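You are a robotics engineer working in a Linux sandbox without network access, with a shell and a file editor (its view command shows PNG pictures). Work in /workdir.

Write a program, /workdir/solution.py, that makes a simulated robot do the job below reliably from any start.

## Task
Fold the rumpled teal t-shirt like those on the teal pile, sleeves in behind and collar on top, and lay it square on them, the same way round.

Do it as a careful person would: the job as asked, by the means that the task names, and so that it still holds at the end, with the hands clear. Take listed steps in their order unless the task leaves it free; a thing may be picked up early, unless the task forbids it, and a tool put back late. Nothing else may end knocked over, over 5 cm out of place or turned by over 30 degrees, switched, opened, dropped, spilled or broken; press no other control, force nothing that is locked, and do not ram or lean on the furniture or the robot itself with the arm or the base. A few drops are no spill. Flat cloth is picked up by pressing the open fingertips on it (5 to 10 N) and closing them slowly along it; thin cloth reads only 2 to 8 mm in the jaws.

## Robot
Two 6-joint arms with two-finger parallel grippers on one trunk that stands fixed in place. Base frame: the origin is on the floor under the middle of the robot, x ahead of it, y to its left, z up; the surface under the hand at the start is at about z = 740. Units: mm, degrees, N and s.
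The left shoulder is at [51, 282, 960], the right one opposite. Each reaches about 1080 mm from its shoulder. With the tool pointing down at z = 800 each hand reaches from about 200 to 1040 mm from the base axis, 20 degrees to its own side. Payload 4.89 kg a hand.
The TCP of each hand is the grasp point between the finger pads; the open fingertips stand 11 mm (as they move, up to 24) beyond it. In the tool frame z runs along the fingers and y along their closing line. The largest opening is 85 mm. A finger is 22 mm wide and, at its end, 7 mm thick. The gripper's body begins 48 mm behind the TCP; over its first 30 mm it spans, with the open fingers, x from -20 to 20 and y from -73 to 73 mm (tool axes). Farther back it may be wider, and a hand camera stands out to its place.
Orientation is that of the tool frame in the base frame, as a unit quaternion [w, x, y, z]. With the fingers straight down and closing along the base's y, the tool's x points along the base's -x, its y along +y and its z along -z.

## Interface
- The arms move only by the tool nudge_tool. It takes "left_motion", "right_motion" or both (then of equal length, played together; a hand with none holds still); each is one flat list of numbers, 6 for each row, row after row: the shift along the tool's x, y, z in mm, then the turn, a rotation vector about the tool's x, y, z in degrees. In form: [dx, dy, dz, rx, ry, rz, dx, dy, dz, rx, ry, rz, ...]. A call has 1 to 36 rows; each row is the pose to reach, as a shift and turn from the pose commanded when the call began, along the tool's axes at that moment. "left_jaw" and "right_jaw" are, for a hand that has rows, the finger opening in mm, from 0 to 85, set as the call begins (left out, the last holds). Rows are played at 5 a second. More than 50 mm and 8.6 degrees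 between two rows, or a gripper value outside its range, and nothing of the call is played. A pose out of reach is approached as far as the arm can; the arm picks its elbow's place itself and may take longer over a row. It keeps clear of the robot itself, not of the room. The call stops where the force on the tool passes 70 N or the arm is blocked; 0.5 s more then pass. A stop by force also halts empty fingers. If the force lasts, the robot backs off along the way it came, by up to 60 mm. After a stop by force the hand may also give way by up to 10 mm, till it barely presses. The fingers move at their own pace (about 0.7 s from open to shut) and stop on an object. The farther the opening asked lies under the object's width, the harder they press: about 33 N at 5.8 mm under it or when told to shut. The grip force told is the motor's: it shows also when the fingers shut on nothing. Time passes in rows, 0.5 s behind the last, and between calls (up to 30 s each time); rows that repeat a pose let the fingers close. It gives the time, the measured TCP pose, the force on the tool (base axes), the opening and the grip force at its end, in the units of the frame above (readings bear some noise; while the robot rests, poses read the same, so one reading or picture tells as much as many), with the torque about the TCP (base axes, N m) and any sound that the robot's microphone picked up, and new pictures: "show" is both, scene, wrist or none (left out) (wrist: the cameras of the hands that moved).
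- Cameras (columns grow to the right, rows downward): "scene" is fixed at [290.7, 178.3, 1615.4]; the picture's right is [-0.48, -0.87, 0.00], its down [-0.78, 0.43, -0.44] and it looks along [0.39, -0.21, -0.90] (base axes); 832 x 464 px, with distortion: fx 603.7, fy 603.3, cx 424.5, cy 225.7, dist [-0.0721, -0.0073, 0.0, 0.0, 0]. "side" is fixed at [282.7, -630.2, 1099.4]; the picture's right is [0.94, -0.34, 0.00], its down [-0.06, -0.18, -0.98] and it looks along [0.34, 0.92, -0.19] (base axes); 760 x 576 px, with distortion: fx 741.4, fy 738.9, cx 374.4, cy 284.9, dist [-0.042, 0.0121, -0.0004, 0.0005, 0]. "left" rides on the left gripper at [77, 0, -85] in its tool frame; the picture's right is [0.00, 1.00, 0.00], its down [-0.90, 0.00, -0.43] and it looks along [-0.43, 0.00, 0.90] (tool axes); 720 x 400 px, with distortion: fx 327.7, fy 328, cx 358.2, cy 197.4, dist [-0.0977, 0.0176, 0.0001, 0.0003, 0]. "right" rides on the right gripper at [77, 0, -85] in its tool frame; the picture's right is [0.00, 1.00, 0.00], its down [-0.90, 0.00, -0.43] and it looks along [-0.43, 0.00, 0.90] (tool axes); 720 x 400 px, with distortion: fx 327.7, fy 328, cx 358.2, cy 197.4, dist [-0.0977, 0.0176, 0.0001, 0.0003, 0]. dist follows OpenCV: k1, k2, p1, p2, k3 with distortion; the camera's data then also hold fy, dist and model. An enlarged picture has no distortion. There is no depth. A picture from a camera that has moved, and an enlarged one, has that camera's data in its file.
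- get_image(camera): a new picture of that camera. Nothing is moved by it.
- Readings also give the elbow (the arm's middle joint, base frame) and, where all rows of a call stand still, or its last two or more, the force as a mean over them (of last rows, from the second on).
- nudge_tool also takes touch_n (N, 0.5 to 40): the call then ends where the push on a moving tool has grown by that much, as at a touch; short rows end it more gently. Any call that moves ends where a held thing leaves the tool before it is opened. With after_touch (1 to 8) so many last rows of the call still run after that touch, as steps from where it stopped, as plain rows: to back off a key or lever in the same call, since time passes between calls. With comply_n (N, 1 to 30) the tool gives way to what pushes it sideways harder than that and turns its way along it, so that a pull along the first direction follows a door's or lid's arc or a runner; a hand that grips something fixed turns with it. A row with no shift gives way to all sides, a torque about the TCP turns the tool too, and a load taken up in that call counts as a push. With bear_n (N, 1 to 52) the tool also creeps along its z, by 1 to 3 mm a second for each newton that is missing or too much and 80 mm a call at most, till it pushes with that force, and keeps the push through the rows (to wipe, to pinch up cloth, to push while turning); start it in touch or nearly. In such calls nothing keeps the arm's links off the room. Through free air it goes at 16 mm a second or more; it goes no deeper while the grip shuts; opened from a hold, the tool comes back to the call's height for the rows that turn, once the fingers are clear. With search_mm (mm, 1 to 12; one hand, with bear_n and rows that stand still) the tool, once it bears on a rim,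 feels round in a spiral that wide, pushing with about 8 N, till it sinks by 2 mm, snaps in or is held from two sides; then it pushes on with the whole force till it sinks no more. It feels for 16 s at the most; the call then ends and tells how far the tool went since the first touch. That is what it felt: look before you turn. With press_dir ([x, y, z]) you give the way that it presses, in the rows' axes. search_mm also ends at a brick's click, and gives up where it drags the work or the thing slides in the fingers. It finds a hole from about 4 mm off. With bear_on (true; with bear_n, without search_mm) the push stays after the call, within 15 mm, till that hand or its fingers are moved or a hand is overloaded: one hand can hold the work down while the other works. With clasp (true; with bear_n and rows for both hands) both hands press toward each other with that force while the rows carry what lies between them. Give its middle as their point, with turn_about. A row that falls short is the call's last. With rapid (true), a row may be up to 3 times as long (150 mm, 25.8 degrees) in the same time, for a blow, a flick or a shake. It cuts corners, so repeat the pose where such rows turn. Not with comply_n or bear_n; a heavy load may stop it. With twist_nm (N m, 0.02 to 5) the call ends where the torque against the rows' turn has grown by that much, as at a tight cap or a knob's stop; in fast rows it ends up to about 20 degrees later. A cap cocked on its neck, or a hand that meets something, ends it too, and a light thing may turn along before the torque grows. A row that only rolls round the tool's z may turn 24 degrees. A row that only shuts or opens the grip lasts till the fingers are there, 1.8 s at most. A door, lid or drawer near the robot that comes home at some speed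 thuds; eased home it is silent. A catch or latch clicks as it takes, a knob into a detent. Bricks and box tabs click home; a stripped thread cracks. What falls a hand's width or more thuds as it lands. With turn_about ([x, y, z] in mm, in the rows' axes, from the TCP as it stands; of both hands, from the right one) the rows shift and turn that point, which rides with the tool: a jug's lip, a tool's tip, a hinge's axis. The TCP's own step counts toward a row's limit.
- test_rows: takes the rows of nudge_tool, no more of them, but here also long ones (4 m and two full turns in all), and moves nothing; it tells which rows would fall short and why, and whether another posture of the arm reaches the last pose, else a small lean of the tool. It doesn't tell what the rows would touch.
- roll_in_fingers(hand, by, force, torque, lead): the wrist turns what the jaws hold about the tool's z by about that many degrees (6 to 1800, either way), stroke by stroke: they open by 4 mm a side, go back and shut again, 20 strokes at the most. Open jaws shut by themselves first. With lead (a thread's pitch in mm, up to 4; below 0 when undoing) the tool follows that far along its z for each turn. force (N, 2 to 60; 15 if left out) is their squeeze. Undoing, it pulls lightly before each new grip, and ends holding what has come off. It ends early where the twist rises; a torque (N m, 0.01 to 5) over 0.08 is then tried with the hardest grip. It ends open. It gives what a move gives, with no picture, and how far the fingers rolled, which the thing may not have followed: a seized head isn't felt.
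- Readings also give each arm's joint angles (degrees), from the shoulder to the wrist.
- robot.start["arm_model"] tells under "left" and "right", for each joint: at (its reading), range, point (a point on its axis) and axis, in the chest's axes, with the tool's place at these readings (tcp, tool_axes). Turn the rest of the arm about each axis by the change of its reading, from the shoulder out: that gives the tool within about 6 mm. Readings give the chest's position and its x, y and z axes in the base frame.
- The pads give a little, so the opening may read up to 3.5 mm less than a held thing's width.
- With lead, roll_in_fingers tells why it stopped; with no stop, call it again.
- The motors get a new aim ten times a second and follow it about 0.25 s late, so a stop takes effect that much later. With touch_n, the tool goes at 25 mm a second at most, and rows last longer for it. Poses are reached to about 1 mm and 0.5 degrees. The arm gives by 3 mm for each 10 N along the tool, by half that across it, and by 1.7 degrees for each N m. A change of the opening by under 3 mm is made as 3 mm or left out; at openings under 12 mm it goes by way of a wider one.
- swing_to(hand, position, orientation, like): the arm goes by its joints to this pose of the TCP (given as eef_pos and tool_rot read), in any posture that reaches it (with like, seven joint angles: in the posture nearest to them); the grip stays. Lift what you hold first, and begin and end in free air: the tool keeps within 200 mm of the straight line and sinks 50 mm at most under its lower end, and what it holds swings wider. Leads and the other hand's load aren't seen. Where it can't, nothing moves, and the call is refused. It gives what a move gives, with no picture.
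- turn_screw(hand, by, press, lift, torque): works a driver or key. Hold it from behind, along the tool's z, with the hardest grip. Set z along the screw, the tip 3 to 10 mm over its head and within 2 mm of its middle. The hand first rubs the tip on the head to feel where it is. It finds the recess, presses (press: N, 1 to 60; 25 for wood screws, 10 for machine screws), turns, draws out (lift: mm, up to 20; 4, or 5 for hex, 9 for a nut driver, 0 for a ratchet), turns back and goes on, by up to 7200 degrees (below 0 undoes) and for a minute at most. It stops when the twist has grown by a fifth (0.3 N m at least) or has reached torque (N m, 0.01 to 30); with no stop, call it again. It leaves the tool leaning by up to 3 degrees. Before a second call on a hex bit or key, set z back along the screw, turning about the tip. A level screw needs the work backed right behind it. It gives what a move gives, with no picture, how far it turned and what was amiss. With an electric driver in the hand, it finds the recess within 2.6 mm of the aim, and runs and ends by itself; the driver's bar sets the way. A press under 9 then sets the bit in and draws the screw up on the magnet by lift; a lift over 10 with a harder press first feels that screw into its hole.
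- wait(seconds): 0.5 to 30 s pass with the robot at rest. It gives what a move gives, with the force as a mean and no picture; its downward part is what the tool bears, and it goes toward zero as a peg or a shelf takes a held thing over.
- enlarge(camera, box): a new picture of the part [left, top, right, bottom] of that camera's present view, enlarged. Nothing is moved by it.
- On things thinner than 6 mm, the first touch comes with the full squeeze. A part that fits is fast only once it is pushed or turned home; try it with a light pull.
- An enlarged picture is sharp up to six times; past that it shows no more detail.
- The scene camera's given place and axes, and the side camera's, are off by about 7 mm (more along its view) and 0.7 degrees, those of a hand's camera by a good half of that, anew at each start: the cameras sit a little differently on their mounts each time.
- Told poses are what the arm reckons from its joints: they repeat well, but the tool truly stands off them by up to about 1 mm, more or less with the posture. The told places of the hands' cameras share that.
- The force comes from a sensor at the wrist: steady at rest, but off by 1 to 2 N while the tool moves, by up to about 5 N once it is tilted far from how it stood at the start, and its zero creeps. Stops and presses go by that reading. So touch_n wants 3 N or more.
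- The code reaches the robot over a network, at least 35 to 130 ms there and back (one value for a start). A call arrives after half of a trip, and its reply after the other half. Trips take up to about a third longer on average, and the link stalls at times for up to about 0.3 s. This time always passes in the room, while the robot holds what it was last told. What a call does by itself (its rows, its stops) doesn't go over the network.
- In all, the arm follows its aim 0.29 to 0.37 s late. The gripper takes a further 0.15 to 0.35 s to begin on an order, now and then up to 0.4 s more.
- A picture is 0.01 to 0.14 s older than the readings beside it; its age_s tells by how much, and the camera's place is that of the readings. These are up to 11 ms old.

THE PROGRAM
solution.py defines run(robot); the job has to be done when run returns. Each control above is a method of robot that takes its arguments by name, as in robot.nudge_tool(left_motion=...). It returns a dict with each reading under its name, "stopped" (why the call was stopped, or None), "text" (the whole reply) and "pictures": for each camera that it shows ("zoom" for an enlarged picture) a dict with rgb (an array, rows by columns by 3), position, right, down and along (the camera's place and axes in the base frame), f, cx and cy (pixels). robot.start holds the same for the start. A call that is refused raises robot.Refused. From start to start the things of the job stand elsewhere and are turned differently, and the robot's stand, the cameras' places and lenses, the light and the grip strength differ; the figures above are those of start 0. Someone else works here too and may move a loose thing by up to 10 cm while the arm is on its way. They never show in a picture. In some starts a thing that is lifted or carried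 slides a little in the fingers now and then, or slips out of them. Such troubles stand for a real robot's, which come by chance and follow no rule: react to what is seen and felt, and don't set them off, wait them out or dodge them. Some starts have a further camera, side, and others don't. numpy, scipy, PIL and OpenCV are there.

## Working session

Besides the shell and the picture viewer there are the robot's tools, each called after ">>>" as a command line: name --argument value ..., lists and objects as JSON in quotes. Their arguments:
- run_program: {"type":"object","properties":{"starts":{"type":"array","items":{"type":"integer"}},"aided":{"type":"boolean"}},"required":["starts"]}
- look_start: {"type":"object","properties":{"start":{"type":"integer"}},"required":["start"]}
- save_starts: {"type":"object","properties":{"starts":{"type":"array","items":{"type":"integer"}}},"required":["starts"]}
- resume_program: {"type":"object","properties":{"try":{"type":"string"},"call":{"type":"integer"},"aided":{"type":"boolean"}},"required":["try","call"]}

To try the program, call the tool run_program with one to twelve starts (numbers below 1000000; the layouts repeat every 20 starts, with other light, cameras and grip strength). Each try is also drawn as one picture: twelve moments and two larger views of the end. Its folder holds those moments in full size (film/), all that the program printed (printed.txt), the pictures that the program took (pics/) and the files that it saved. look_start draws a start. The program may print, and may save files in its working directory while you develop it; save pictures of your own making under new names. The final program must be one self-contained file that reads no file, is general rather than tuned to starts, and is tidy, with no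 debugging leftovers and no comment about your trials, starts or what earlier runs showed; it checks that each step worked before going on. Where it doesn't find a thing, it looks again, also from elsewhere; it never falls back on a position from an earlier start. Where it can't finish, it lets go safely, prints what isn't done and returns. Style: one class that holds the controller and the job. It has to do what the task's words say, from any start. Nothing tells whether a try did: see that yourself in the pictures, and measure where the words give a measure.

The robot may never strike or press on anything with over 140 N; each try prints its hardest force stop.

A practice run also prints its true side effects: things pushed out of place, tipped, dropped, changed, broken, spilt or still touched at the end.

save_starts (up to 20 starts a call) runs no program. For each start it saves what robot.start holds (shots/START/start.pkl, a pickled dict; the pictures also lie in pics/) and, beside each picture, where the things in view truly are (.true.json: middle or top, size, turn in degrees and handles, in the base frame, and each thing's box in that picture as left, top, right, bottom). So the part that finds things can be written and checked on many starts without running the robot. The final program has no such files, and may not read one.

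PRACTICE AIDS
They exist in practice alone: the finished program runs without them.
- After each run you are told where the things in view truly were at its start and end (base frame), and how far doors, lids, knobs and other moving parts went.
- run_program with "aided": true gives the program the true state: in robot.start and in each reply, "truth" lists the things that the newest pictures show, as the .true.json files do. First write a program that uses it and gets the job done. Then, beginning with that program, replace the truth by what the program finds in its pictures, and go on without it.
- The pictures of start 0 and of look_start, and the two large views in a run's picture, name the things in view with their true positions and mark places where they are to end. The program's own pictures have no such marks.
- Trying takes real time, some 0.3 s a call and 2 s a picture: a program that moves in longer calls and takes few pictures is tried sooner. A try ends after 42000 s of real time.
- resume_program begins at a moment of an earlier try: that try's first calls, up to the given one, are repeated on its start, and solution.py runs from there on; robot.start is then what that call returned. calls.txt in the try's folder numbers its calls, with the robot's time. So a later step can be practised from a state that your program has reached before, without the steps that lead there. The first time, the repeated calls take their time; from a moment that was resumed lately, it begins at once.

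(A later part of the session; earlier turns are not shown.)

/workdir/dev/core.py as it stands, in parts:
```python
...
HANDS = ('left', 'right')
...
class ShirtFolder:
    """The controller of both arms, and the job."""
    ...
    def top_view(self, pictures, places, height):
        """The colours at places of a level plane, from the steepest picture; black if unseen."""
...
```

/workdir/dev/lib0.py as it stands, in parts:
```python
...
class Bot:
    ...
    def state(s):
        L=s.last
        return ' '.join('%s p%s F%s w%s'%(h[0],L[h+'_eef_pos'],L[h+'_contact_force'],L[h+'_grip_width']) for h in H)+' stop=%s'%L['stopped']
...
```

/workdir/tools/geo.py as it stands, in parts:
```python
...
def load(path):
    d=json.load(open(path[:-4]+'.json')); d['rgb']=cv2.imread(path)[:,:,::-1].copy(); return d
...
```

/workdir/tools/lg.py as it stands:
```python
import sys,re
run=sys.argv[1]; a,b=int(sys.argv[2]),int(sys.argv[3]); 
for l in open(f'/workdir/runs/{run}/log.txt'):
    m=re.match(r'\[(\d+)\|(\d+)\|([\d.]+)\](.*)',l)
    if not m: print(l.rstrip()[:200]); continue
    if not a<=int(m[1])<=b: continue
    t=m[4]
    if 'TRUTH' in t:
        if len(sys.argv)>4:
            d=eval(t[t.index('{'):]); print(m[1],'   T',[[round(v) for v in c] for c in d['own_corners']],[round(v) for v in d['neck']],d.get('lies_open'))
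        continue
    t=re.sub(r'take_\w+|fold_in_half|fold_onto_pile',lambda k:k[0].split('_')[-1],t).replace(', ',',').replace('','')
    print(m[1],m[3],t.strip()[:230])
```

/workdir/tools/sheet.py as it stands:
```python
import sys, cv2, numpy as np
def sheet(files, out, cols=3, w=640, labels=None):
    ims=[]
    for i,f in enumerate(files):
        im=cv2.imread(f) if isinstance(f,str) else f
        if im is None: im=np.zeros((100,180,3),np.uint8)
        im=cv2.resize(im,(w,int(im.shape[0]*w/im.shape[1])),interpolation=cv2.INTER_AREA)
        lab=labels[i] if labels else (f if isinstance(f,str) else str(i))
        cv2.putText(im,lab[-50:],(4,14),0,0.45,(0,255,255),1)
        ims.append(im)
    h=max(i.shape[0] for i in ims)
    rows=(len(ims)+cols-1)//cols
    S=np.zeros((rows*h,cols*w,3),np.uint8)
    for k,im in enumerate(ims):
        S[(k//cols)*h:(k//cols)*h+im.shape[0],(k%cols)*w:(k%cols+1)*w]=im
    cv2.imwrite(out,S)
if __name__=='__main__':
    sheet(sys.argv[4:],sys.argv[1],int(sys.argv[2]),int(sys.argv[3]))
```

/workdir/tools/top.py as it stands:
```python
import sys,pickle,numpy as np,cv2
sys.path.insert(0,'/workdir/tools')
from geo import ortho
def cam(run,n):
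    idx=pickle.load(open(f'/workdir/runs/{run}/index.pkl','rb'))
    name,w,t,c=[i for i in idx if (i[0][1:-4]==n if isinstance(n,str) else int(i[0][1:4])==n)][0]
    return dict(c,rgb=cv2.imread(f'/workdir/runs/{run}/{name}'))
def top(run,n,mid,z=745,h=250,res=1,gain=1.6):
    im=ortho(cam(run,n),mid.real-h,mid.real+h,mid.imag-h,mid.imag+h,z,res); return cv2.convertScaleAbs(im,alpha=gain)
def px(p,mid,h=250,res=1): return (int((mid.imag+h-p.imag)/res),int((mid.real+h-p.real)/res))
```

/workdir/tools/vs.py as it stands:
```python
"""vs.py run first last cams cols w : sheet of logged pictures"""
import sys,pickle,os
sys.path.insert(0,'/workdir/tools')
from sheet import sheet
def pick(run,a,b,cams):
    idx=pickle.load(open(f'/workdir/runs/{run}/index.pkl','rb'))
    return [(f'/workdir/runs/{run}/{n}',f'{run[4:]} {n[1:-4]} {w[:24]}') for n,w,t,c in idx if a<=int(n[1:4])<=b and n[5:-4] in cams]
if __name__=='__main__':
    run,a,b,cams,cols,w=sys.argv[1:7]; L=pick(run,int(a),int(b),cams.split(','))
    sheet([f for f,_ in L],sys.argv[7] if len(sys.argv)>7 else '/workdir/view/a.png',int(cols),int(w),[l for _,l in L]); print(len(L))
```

View /workdir/start0/pics/000_scene.png

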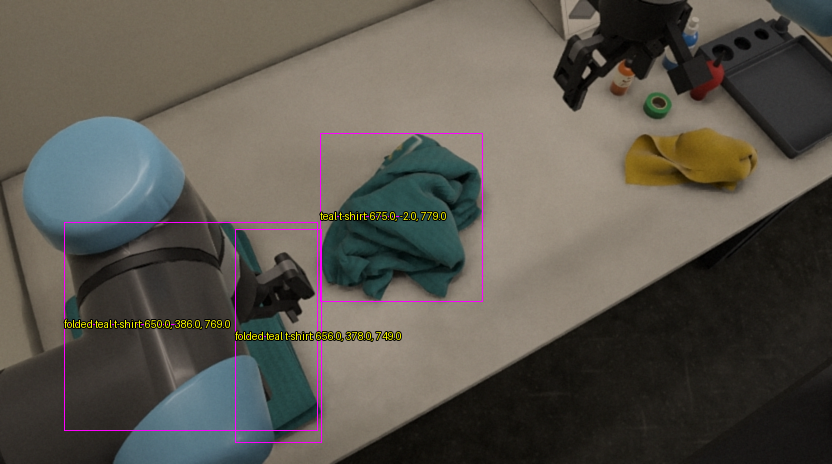

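```bash
cd /workdir; python3 tools/lg.py 009_start66 66 135 T | cut -c1-200; python3 tools/vs.py 009_start66 68 135 left,right,scene 4 480
```

```text
66 112.9 lay_out/pull_taut L[409,383,1459] F[0,-1,-1] w3.2 R[411,-284,1460] F[0,1,-2] w3.5
66    T [[393, -284, 1436], [447, -42, 1095], [400, 392, 1433], [421, -139, 1004]] [430, 226, 1107] 0.13
67 113.9 lay_out/pull_taut L[408,407,1460] F[-1,-3,-2] w3.2 R[412,-309,1460] F[-1,2,-2] w3.5
67    T [[394, -310, 1436], [449, -30, 1127], [399, 416, 1433], [425, -135, 1018]] [431, 227, 1120] 0.11
68 114.9 lay_out/pull_taut L[408,432,1460] F[0,-5,-1] w3.2 R[412,-334,1460] F[0,5,-2] w4.0
68    T [[394, -334, 1435], [440, -24, 1164], [399, 440, 1433], [420, -126, 1038]] [427, 228, 1141] 0.11
68 114.9 TAUT 762 ['left','right']
69    T [[394, -334, 1435], [437, -24, 1164], [399, 441, 1433], [419, -126, 1038]] [424, 228, 1141] 0.11
70    T [[394, -334, 1435], [438, -24, 1163], [399, 441, 1433], [418, -126, 1038]] [425, 228, 1141] 0.12
71 118.9 lay_out L[1059,434,1051] F[-1,-3,0] w3.5 R[1062,-332,1050] F[1,5,1] w4.0
71    T [[1064, -331, 1020], [1102, -23, 774], [1068, 442, 1025], [970, -104, 741]] [1120, 232, 751] 0.18
72    T [[1064, -331, 1020], [1093, -22, 776], [1068, 442, 1025], [970, -104, 741]] [1105, 230, 752] 0.18
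73    T [[1064, -331, 1020], [1096, -22, 775], [1068, 443, 1025], [970, -104, 741]] [1102, 232, 754] 0.18
74 120.9 lay_out L[1061,272,910] F[-1,1,1] w3.2 R[1062,-168,911] F[1,1,2] w3.5
74    T [[1064, -164, 881], [1135, -35, 742], [1067, 279, 882], [970, -104, 741]] [1121, 232, 743] 0.19
75    T [[1064, -164, 881], [1135, -35, 742], [1067, 278, 883], [970, -104, 741]] [1121, 232, 743] 0.19
76    T [[1064, -164, 881], [1135, -35, 742], [1067, 279, 883], [970, -104, 741]] [1121, 232, 743] 0.19
77 123.1 lay_out/release L[1024,278,968] F[-1,1,0] w45.5 R[1062,-168,911] F[1,1,2] w3.5
77    T [[1064, -164, 881], [1135, -35, 742], [1033, 286, 741], [970, -104, 741]] [1121, 232, 743] 0.21
78 125.2 lay_out/see_end L[694,86,1249] F[0,0,0] w40.5 R[1062,-168,911] F[1,0,2] w3.5
79 126.6 lay_out/see_end L[767,104,1255] F[-1,0,0] w40.5 R[1062,-168,911] F[2,1,2] w3.5
79    T [[1064, -163, 881], [1135, -35, 742], [1033, 286, 741], [970, -104, 741]] [1121, 232, 743] 0.21
79 126.6 end (971-116j) expected (830+51j)
79 126.6 fit 16.6 (1251-16j) 172
80 128.6 lay_out/release L[768,104,1256] F[-1,0,0] w40.5 R[1018,-179,963] F[1,2,2] w45.2
80    T [[1040, -165, 770], [1135, -35, 742], [1033, 286, 741], [970, -104, 741]] [1121, 232, 743] 0.22
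81 130.5 lay_out/corners L[942,321,1018] F[-1,0,0] w40.5 R[911,-152,1014] F[0,0,0] w40.0
81 130.5 corner (1013+298j) -12
81 130.5 corner (977-126j) 38
82 132.0 lay_out/corners/pinch L[1032,295,833] F[-1,0,0] w40.5 R[992,-115,834] F[1,0,0] w40.0
83 133.4 lay_out/corners/pinch L[1032,293,768] F[-2,0,5] w40.8 R[992,-114,767] F[1,1,2] w40.0
83    T [[1040, -165, 770], [1135, -35, 742], [1035, 286, 741], [966, -105, 741]] [1121, 232, 742] 0.22
84 134.3 lay_out/corners/pinch/shift L[1032,293,769] F[-1,0,5] w40.8 R[992,-114,767] F[0,1,5] w40.0
84    T [[1040, -165, 770], [1135, -35, 742], [1035, 286, 741], [966, -105, 740]] [1121, 232, 742] 0.22
85 136.2 lay_out/corners/pinch/shift L[1032,282,770] F[-1,1,7] w6.8 R[994,-103,768] F[0,-1,7] w3.2
85    T [[1038, -165, 770], [1135, -35, 742], [1038, 280, 740], [976, -103, 741]] [1122, 231, 743] 0.21
85 136.2 plan (1060+52j) 0
86 140.1 lay_out/pull_taut L[412,228,1459] F[0,-1,-1] w6.5 R[411,-135,1456] F[0,0,-1] w3.2
86    T [[403, -115, 890], [496, 151, 983], [398, 229, 1420], [389, -124, 1424]] [378, 121, 1193] 0.13
87 141.3 lay_out/pull_taut L[409,255,1460] F[0,-1,-1] w6.5 R[411,-156,1459] F[-1,1,-1] w3.2
87    T [[379, -115, 896], [483, 216, 977], [396, 256, 1422], [389, -146, 1427]] [375, 116, 1208] 0.14
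88 142.3 lay_out/pull_taut L[410,280,1459] F[0,-1,-1] w6.5 R[412,-182,1460] F[0,1,-1] w3.2
88    T [[431, -118, 899], [489, 244, 976], [397, 280, 1421], [390, -172, 1429]] [392, 104, 1222] 0.13
89 143.3 lay_out/pull_taut L[409,306,1460] F[0,-1,-1] w6.5 R[410,-206,1460] F[0,0,-1] w3.2
89    T [[436, -111, 908], [496, 289, 980], [396, 305, 1422], [388, -196, 1429]] [399, 100, 1245] 0.13
90 144.2 lay_out/pull_taut L[408,329,1460] F[-1,-2,-2] w6.5 R[411,-232,1460] F[0,1,-2] w3.2
90    T [[427, -108, 921], [473, 321, 981], [395, 328, 1422], [388, -221, 1429]] [408, 94, 1269] 0.11
91 145.2 lay_out/pull_taut L[409,354,1460] F[-1,-4,-2] w6.8 R[411,-255,1460] F[0,3,-1] w2.8
91    T [[438, -106, 943], [459, 326, 988], [395, 354, 1421], [388, -244, 1430]] [400, 90, 1294] 0.12
92 146.3 lay_out/pull_taut L[409,380,1460] F[-1,-6,-2] w6.5 R[411,-282,1460] F[0,5,0] w3.2
92    T [[427, -121, 956], [444, 327, 1003], [393, 375, 1422], [389, -267, 1432]] [388, 76, 1312] 0.13
92 146.3 TAUT 652 ['left','right']
93    T [[428, -118, 956], [442, 327, 1005], [393, 375, 1422], [389, -268, 1432]] [391, 75, 1311] 0.13
94    T [[425, -119, 956], [443, 327, 1005], [393, 375, 1422], [389, -268, 1432]] [390, 75, 1312] 0.13
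95 150.0 lay_out L[1058,379,1050] F[-2,-3,-1] w6.5 R[1061,-277,1052] F[1,4,1] w2.8
95    T [[886, -121, 742], [943, 347, 745], [1068, 375, 1010], [1060, -257, 1021]] [1065, 77, 909] 0.31
96    T [[886, -121, 742], [943, 347, 745], [1068, 375, 1009], [1060, -257, 1021]] [1061, 77, 908] 0.31
97    T [[886, -121, 742], [943, 347, 745], [1068, 375, 1009], [1060, -257, 1022]] [1065, 77, 908] 0.31
98 151.6 lay_out L[1061,272,910] F[-1,0,1] w6.5 R[1063,-168,911] F[1,1,2] w2.8
98    T [[887, -121, 742], [943, 347, 745], [1068, 266, 868], [1065, -151, 874]] [1066, 81, 759] 0.34
99    T [[887, -121, 742], [943, 347, 745], [1068, 266, 867], [1065, -151, 873]] [1066, 81, 759] 0.34
100    T [[887, -121, 742], [943, 347, 745], [1068, 266, 867], [1065, -151, 874]] [1066, 81, 759] 0.34
101 154.0 lay_out/release L[1022,278,968] F[-1,0,0] w45.2 R[1063,-167,910] F[1,1,2] w2.8
101    T [[887, -121, 742], [943, 347, 745], [1033, 286, 752], [1065, -151, 873]] [1066, 81, 758] 0.34
102 156.9 lay_out/see_end L[667,64,1238] F[-1,0,-1] w40.5 R[1063,-167,910] F[1,1,2] w2.8
102    T [[887, -121, 742], [943, 347, 745], [1033, 286, 752], [1065, -150, 873]] [1066, 81, 758] 0.34
103 158.1 lay_out/see_end L[719,95,1251] F[-1,0,0] w40.5 R[1063,-168,910] F[1,1,2] w2.8
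103    T [[887, -121, 742], [943, 347, 745], [1033, 286, 752], [1065, -151, 873]] [1066, 81, 758] 0.34
103 158.1 end (889-117j) expected (750+51j)
103 158.1 fit 12.0 (1147+48j) 174
104 160.0 lay_out/release L[720,94,1251] F[-1,0,0] w40.5 R[1018,-179,962] F[1,1,2] w45.5
104    T [[887, -121, 742], [943, 347, 745], [1033, 286, 752], [1058, -227, 755]] [1066, 81, 758] 0.36
105 161.8 lay_out/corners L[917,338,1004] F[0,-1,-1] w40.5 R[863,-134,1005] F[0,-1,0] w40.5
105 161.8 corner (949+342j) -52
105 161.8 corner (893-117j) 39
106 163.2 lay_out/corners/pinch L[961,326,834] F[-1,-1,0] w40.5 R[907,-104,833] F[0,0,0] w40.5
107 164.6 lay_out/corners/pinch L[960,327,765] F[-1,0,3] w40.5 R[908,-105,765] F[0,-1,4] w40.8
107    T [[886, -122, 742], [943, 347, 745], [1033, 286, 752], [1058, -227, 755]] [1066, 81, 758] 0.36
108 165.5 lay_out/corners/pinch/shift L[960,327,765] F[-1,-1,6] w40.5 R[908,-105,765] F[-1,-1,7] w40.8
109 168.0 lay_out/corners/pinch/shift L[959,315,767] F[0,-1,8] w2.8 R[908,-104,767] F[-2,0,9] w3.5
109    T [[887, -123, 750], [941, 332, 750], [1030, 282, 752], [1058, -227, 754]] [1066, 81, 757] 0.34
109 168.0 plan (1060+52j) 0
110 172.9 lay_out/pull_taut L[411,245,1456] F[0,-1,-1] w2.5 R[413,-149,1456] F[0,-1,-1] w3.5
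110    T [[386, -149, 1440], [387, 241, 1447], [370, 252, 880], [402, -164, 891]] [461, 32, 782] 0.13
111 174.0 lay_out/pull_taut L[409,273,1461] F[0,-2,-1] w2.5 R[411,-175,1460] F[0,1,-1] w3.5
111    T [[384, -174, 1444], [385, 270, 1452], [406, 279, 879], [431, -229, 896]] [457, 22, 788] 0.14
112 175.0 lay_out/pull_taut L[409,297,1459] F[0,-7,-1] w2.5 R[411,-197,1461] F[0,5,-1] w3.5
112    T [[383, -198, 1445], [385, 293, 1450], [395, 281, 887], [395, -185, 898]] [432, 26, 799] 0.09
112 175.0 TAUT 487 ['left','right']
113    T [[383, -198, 1445], [385, 293, 1450], [407, 284, 888], [400, -193, 897]] [434, 24, 799] 0.09
114    T [[383, -198, 1445], [385, 293, 1450], [415, 285, 887], [411, -203, 896]] [439, 23, 799] 0.1
115 178.4 lay_out L[1058,296,1152] F[-2,-4,1] w2.5 R[1062,-194,1151] F[2,5,3] w3.5
115    T [[1058, -190, 1120], [1051, 288, 1129], [868, 342, 747], [951, -267, 741]] [764, -4, 742] 0.48
116    T [[1059, -190, 1120], [1052, 288, 1128], [868, 342, 747], [951, -267, 741]] [764, -4, 742] 0.48
118 180.4 lay_out L[1061,271,909] F[-2,1,1] w2.5 R[1063,-167,909] F[1,1,2] w3.5
118    T [[1051, -165, 880], [1047, 263, 888], [868, 342, 747], [951, -267, 741]] [764, -4, 742] 0.53
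119    T [[1051, -165, 881], [1047, 263, 888], [868, 342, 747], [951, -267, 741]] [764, -4, 742] 0.53
121 182.7 lay_out/release L[1024,277,966] F[0,1,1] w44.8 R[1063,-167,910] F[1,1,2] w3.5
121    T [[1051, -165, 881], [1029, 199, 751], [868, 342, 747], [951, -267, 741]] [764, -4, 742] 0.53
122 184.6 lay_out/see_end L[659,48,1237] F[0,0,-1] w40.0 R[1063,-168,910] F[2,2,2] w3.5
122 184.6 end (743+61j) expected (715+50j)
122 184.6 fit 4.6 (1014+13j) -177
123 187.5 lay_out/release L[659,49,1237] F[-1,-1,0] w40.0 R[1018,-179,962] F[1,1,2] w45.2
123    T [[1057, -144, 796], [1027, 200, 753], [868, 342, 747], [951, -267, 741]] [764, -4, 742] 0.53
124 191.0 half/measure_shirt/look L[698,68,1295] F[-1,0,0] w40.0 R[389,-361,1158] F[0,0,-1] w45.2
125 191.0 match (1008+7j) -176.7 0.96
125 191.0 top edge [122,150,174,196,212,228,250,242,236,242,246,228,200,136,96,58,-999]
126 194.1 half/pinch L[818,185,832] F[-1,0,-1] w40.0 R[880,-190,831] F[0,-1,0] w40.5
127 195.5 half/pinch L[818,186,765] F[-2,0,5] w40.0 R[881,-190,766] F[-1,-1,5] w40.5
127    T [[1057, -144, 796], [1027, 200, 753], [868, 342, 747], [951, -266, 741]] [764, -4, 742] 0.53
128 196.7 half/pinch/shift L[820,174,767] F[0,1,7] w2.5 R[879,-178,767] F[-1,0,9] w4.5
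128    T [[1057, -144, 796], [1027, 199, 753], [857, 323, 746], [938, -260, 741]] [763, -3, 742] 0.51
128 196.7 plan (708+68j) 105
129 201.9 half L[832,278,1404] F[-1,0,0] w2.0 R[503,190,1405] F[2,0,0] w4.5
129    T [[487, 106, 836], [865, 192, 807], [905, 260, 1256], [518, 208, 1297]] [697, 297, 1318] 0.13
130    T [[495, 100, 837], [867, 197, 806], [904, 260, 1256], [519, 207, 1297]] [697, 296, 1317] 0.13
131    T [[504, 88, 839], [873, 199, 806], [904, 260, 1256], [520, 206, 1298]] [697, 296, 1317] 0.14
132 207.6 half L[841,226,772] F[-1,0,1] w2.0 R[512,136,773] F[0,-1,2] w4.0
132    T [[512, 38, 741], [879, 187, 741], [938, 112, 741], [525, 67, 771]] [700, 187, 745] 0.39
22
```

View /workdir/view/a.png

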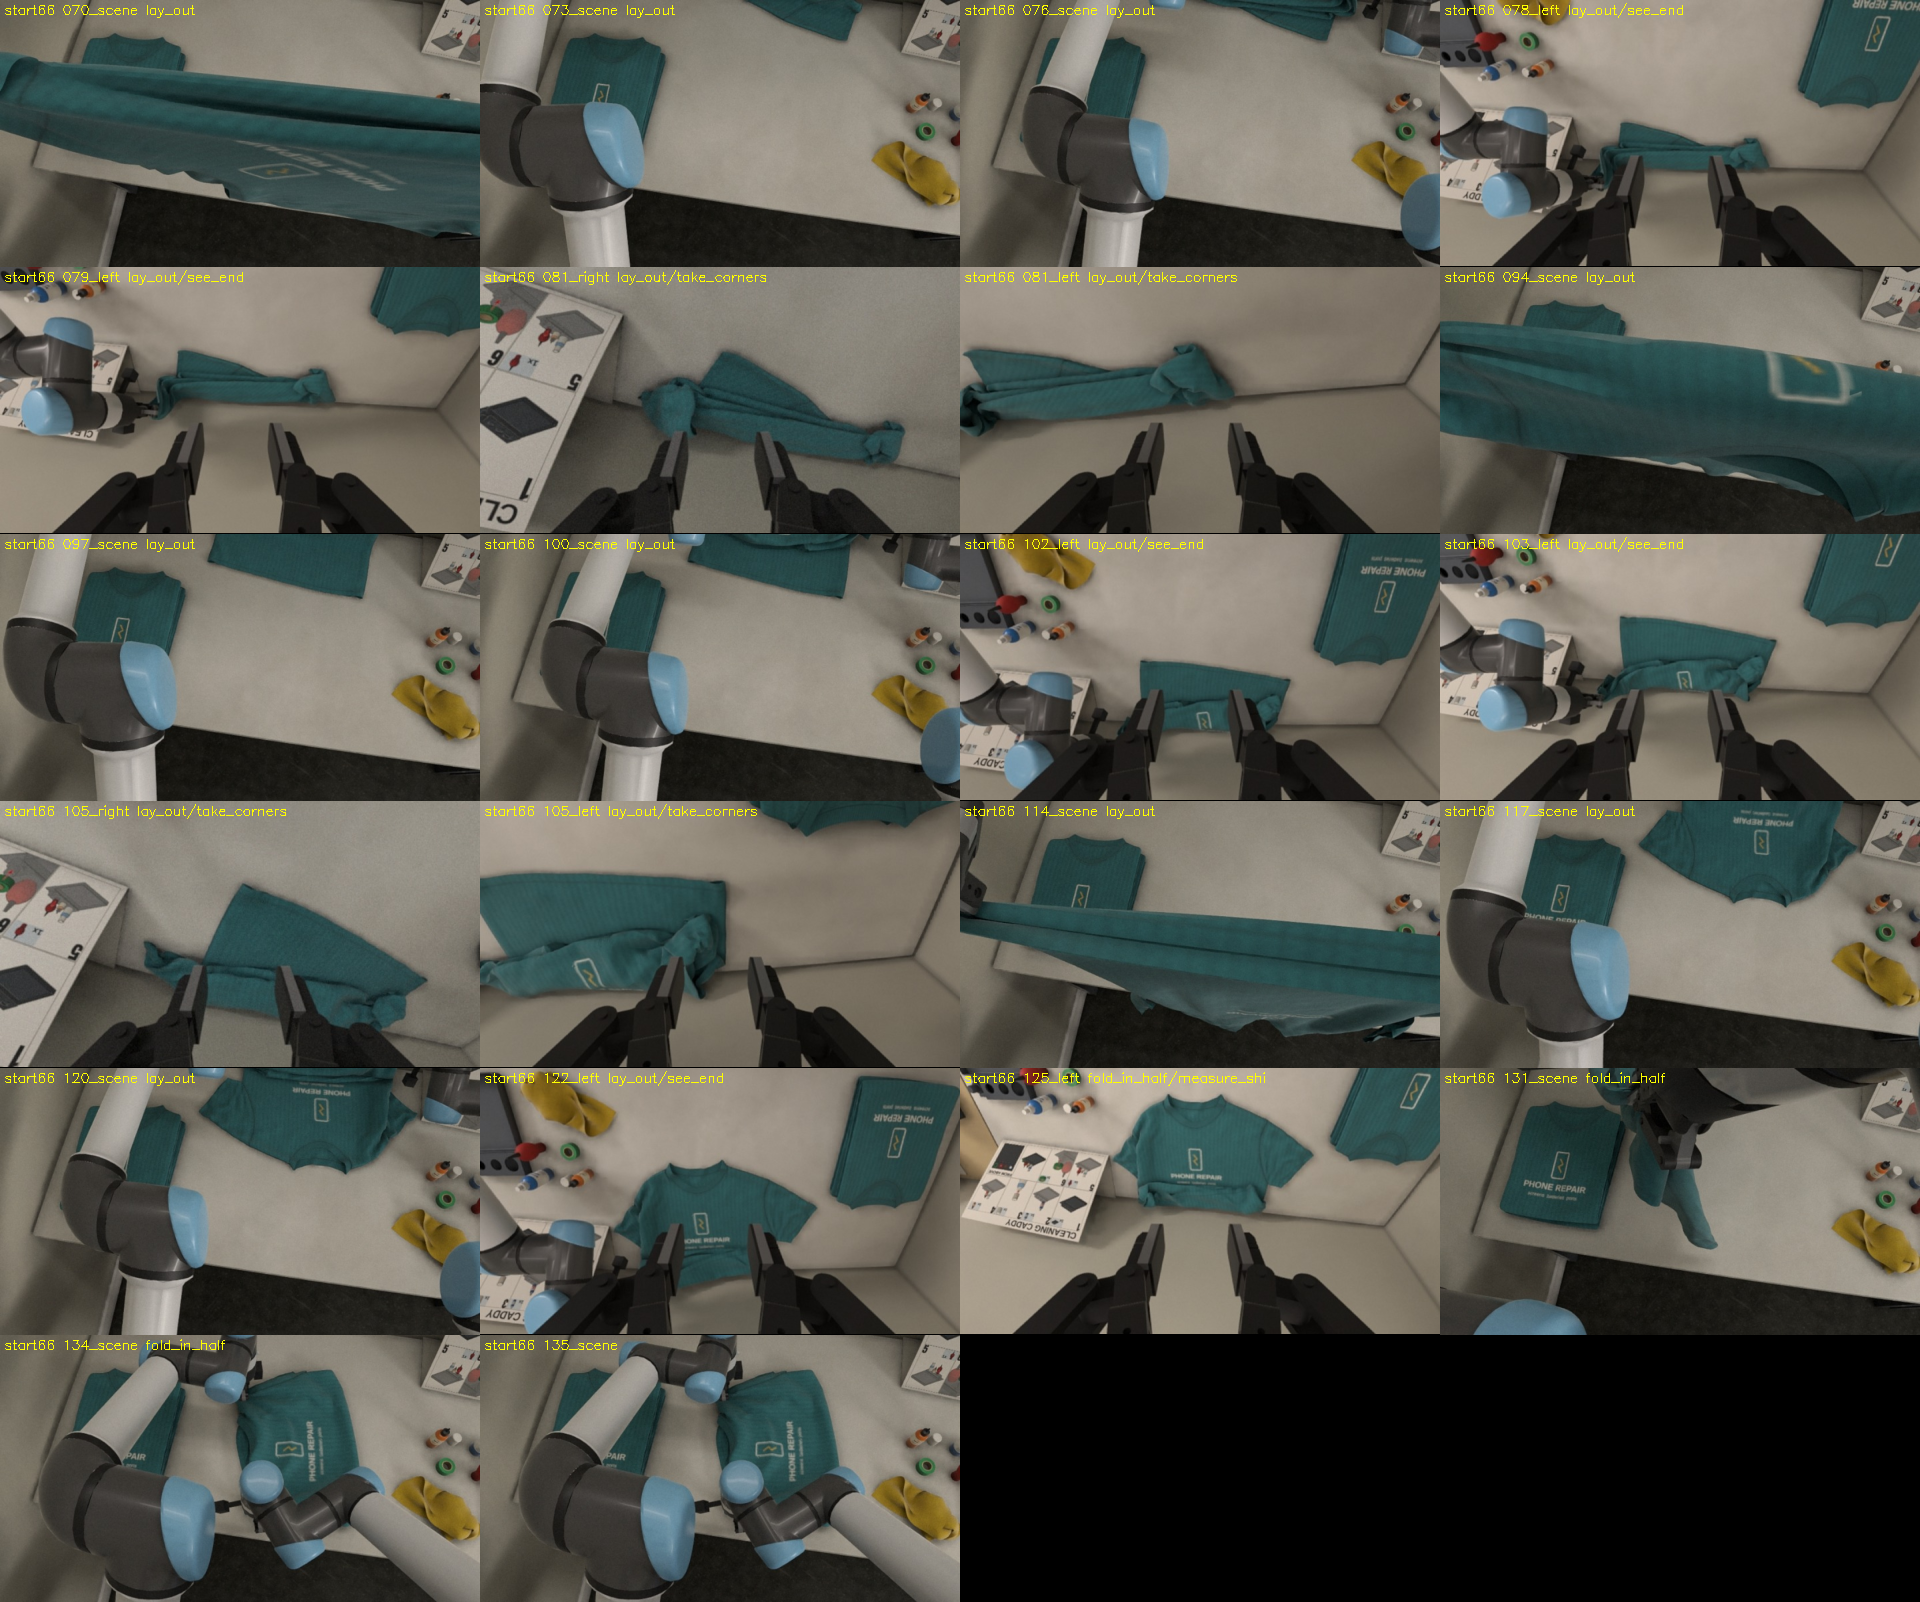

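```bash
cd /workdir; python3 tools/lg.py 009_start66 132 140 T | cut -c1-200; python3 tools/vs.py 009_start66 125 136 left,right,scene,side 2 900
```

```text
132 207.6 half L[841,226,772] F[-1,0,1] w2.0 R[512,136,773] F[0,-1,2] w4.0
132    T [[512, 38, 741], [879, 187, 741], [938, 112, 741], [525, 67, 771]] [700, 187, 745] 0.39
7
```

View /workdir/view/a.png

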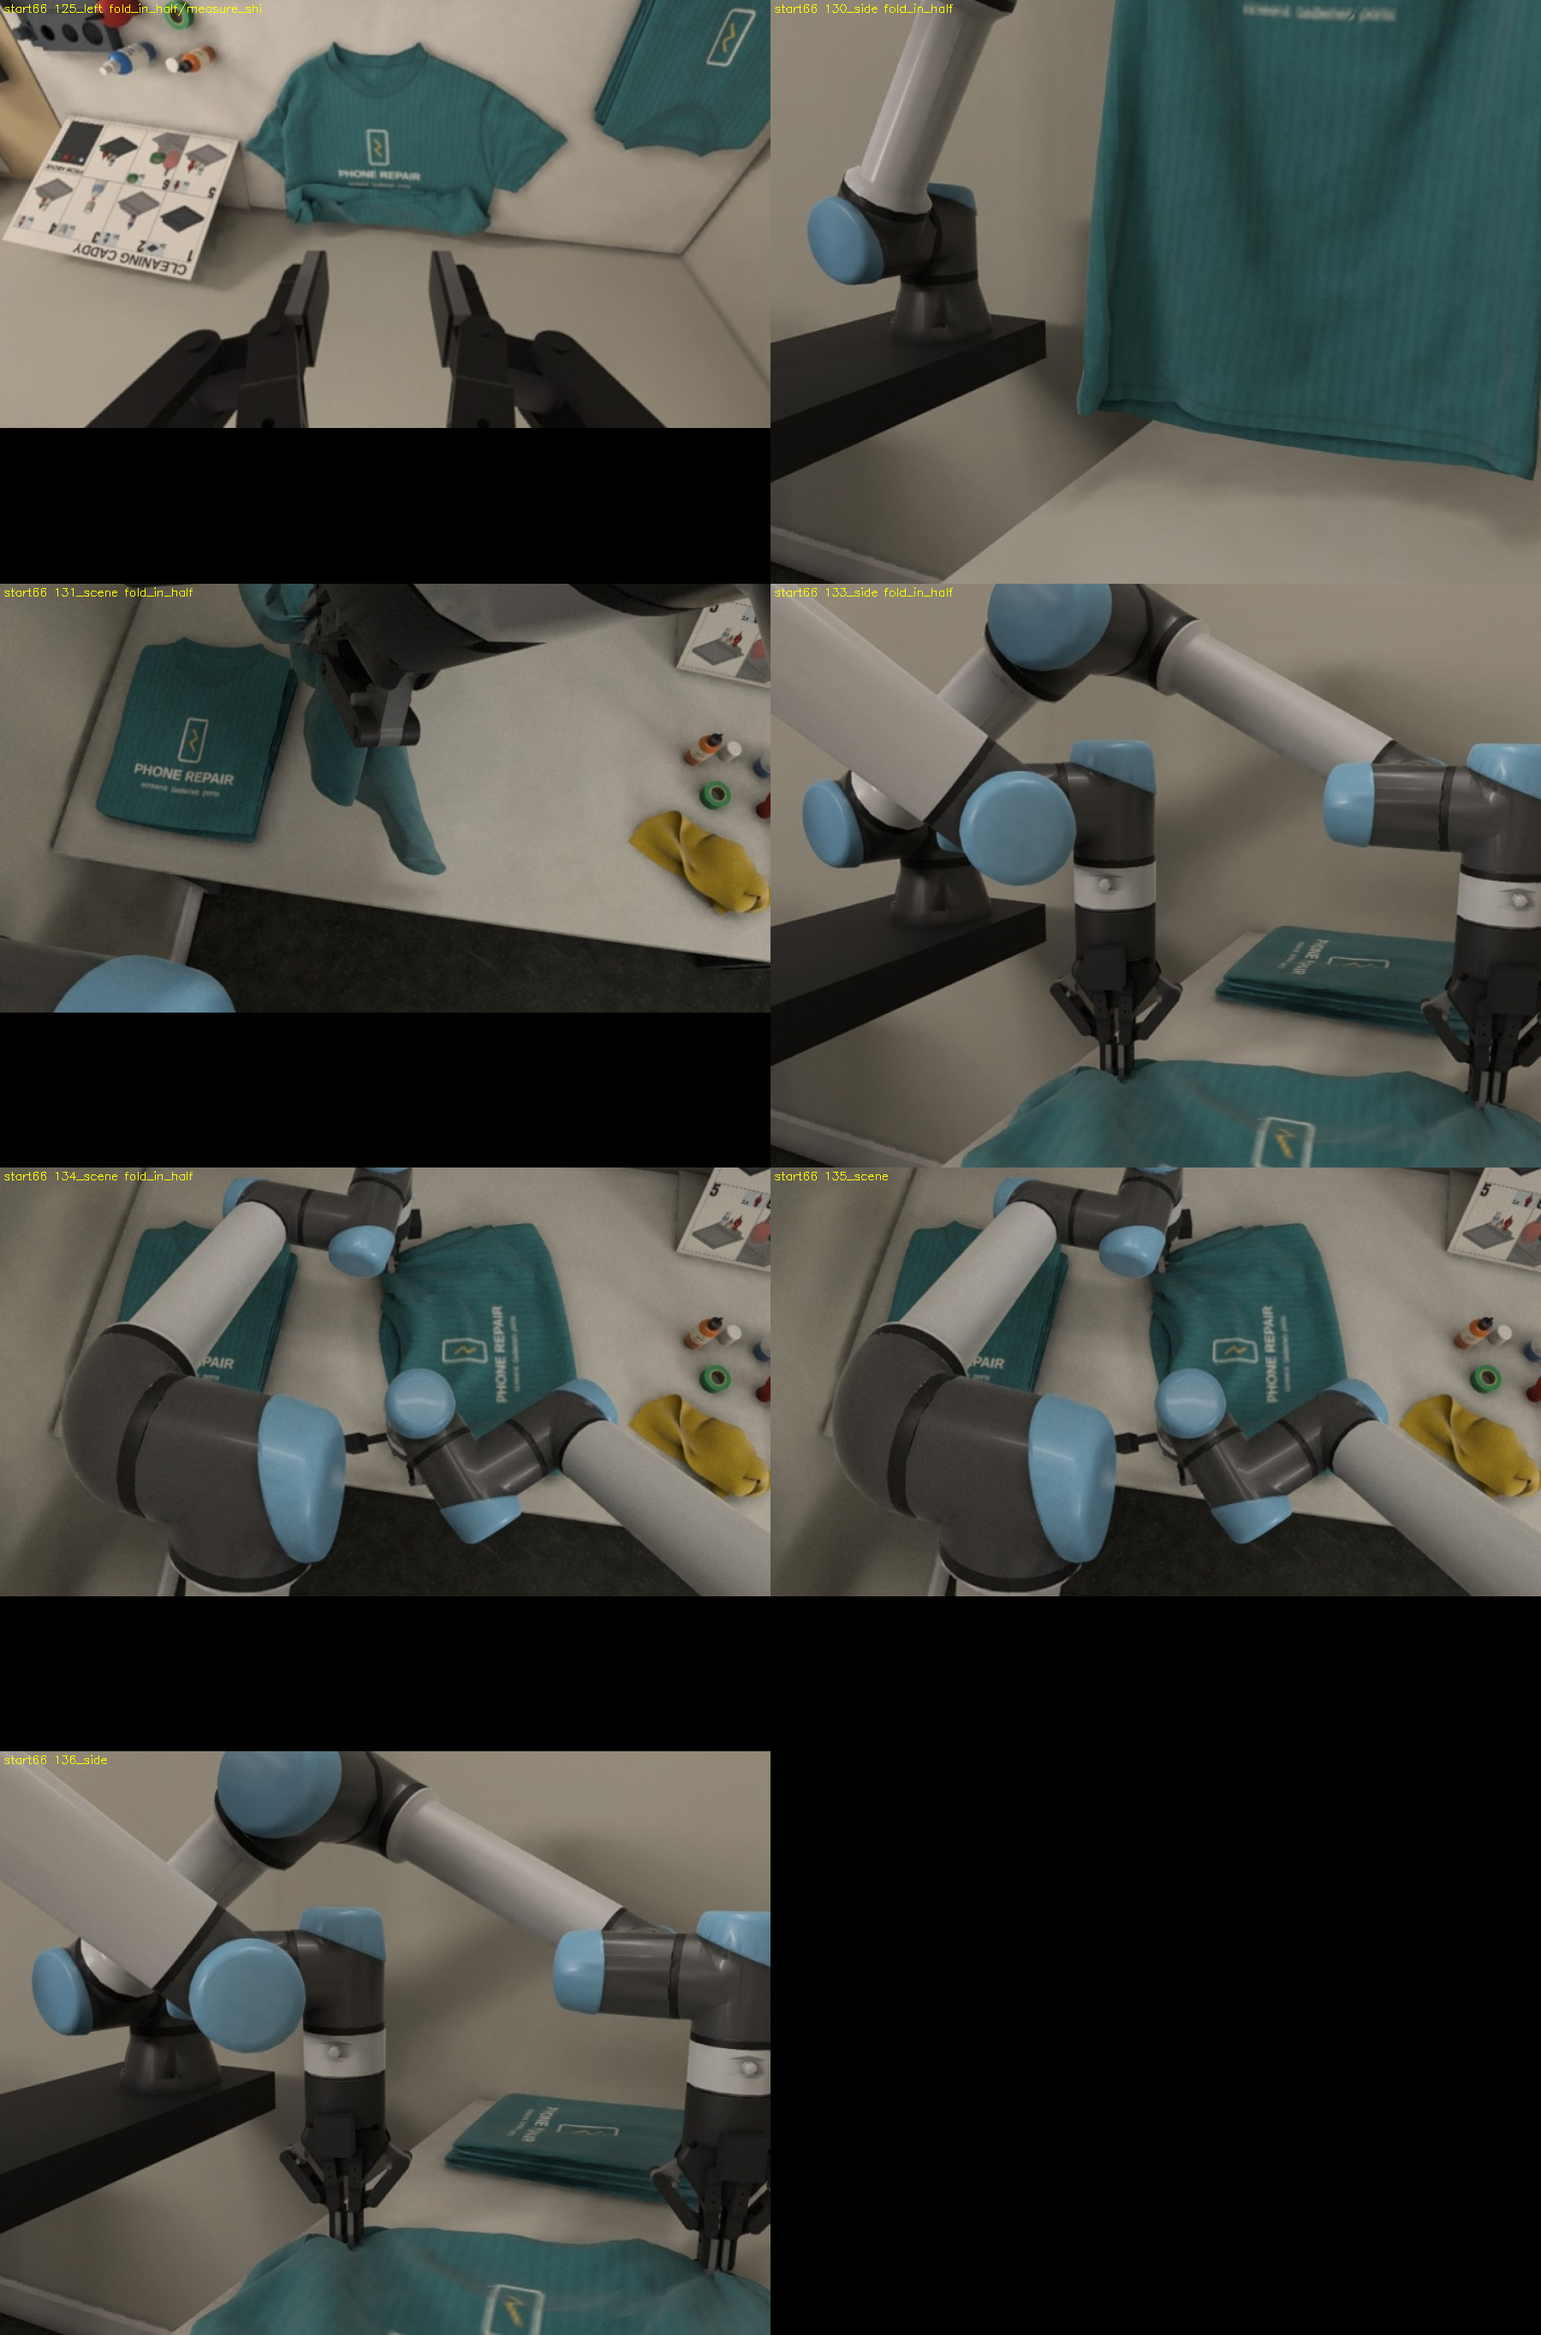

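```bash
cd /workdir; for r in 005_start0 006_start5 004_start0 009_start66 009_start62; do echo == $r; ls runs/$r | tr '\n' ' ' | cut -c1-200; echo; [ -f runs/$r/log.txt ] && grep -oP '^\[\d+\|\d+\|[\d.]+\]' runs/$r/log.txt | uniq | awk 'NR%6==0' | tr '\n' ' '; echo; done; python3 - <<'E'
import json
T=json.load(open('/workdir/shots/0/pics/000_scene.true.json'))
for t in T['things']: print({k:v for k,v in t.items() if k!='box'})
print([k for k in T])
E
cat runs/009_start60/printed.txt | tail -5 | cut -c1-600
```

```text
== 005_start0
calls.txt film.png printed.txt solution.py 


== 006_start5
calls.txt film.png printed.txt solution.py 


== 004_start0
calls.txt film.png printed.txt solution.py 


== 009_start66
calls.pkl calls.txt film.png index.pkl log.txt printed.txt solution.py state.pkl v001_left.jpg v001_right.jpg v002_left.jpg v002_right.jpg v003_left.jpg v003_right.jpg v005_left.jpg v013_left.jpg v015

[7|70|14.0] [14|143|26.9] [20|189|35.0] [26|2030|48.7] [32|2930|57.8] [38|4046|71.5] [44|4378|77.0] [50|4665|84.3] [56|5497|93.9] [64|6364|107.1] [70|6816|114.9] [76|7226|120.9] [82|7836|132.0] [88|8346|142.3] [94|8534|146.3] [100|8793|151.6] [106|9168|163.2] [112|9919|175.0] [119|10240|180.4] [126|10534|194.1] [132|11173|207.6] 
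== 009_start62
calls.pkl calls.txt film.png index.pkl log.txt printed.txt solution.py state.pkl v001_left.jpg v001_right.jpg v002_left.jpg v002_right.jpg v003_left.jpg v003_right.jpg v005_left.jpg v013_left.jpg v015

[7|61|13.6] [14|134|26.5] [20|179|34.8] [28|1830|48.7] [34|3204|61.2] [40|3692|66.4] [46|4097|71.9] [52|4581|84.1] [58|4798|89.9] [64|5159|94.3] [71|5957|103.3] [77|6830|118.4] [84|7290|124.8] [90|7781|132.0] [96|8423|146.5] [102|8559|150.4] [108|8760|155.1] [113|8987|163.6] [119|9943|177.3] [125|10412|184.1] [133|10877|191.5] 
{'name': 'teal t-shirt', 'centre': [675.0, -2.0, 779.0], 'corners': [[806.0, -63.0, 743.0], [638.0, 157.0, 753.0], [533.0, 10.0, 745.0], [666.0, -129.0, 787.0]], 'top_z': 852.0, 'own_corners': [[587.0, 97.0, 742.0], [644.0, 37.0, 742.0], [631.0, -55.0, 741.0], [664.0, 143.0, 741.0]], 'lies_open': 0.14, 'neck': [776.0, -69.0, 742.0]}
{'name': 'folded teal t-shirt', 'centre': [650.0, 386.0, 769.0], 'size': [286.0, 372.0, 20.0], 'yaw': -89.0, 'tilt': 0, 'foot_top_z': [760.0, 779.0]}
{'name': 'folded teal t-shirt', 'centre': [656.0, 378.0, 749.0], 'size': [286.0, 372.0, 20.0], 'yaw': -91.0, 'tilt': 0, 'foot_top_z': [736.0, 762.0]}
['time_s', 'things']
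time up 198
heap tail T685 !stopped in row 3 (right hand T685 !stopped in row 3 (right hand T693 T756 T530 T488 half up end 198 11014
```

```bash
cd /workdir; cat > /tmp/a.py <<'E'
import sys,pickle,numpy as np,cv2
sys.path.insert(0,'/workdir/dev'); sys.path.insert(0,'/workdir/tools')
from core import *
from top import cam
out=[]
for run in ('009_start60','009_start61','009_start74'):
    f=ShirtFolder.__new__(ShirtFolder); f.__dict__.update(pickle.load(open(f'runs/{run}/state.pkl','rb')))
    P=[]
    for n in ('001','002','003'):
        for h in HANDS:
            c=cam(run,f'{n}_{h}'); c['rgb']=c['rgb'][...,::-1].copy(); P.append(c)
    v=f.top_view(P,f.floor_plan,0); v=np.uint8(np.clip(v*1.2,0,255))[...,::-1].copy()
    cs,_=cv2.findContours(np.uint8(f.clearance>0),cv2.RETR_LIST,cv2.CHAIN_APPROX_NONE); cv2.drawContours(v,cs,-1,(0,0,255),1)
    out.append(v[::-1,::-1])
cv2.imwrite('view/a.png',np.vstack(out))
E
python3 /tmp/a.py
```

```text
(no output)
```

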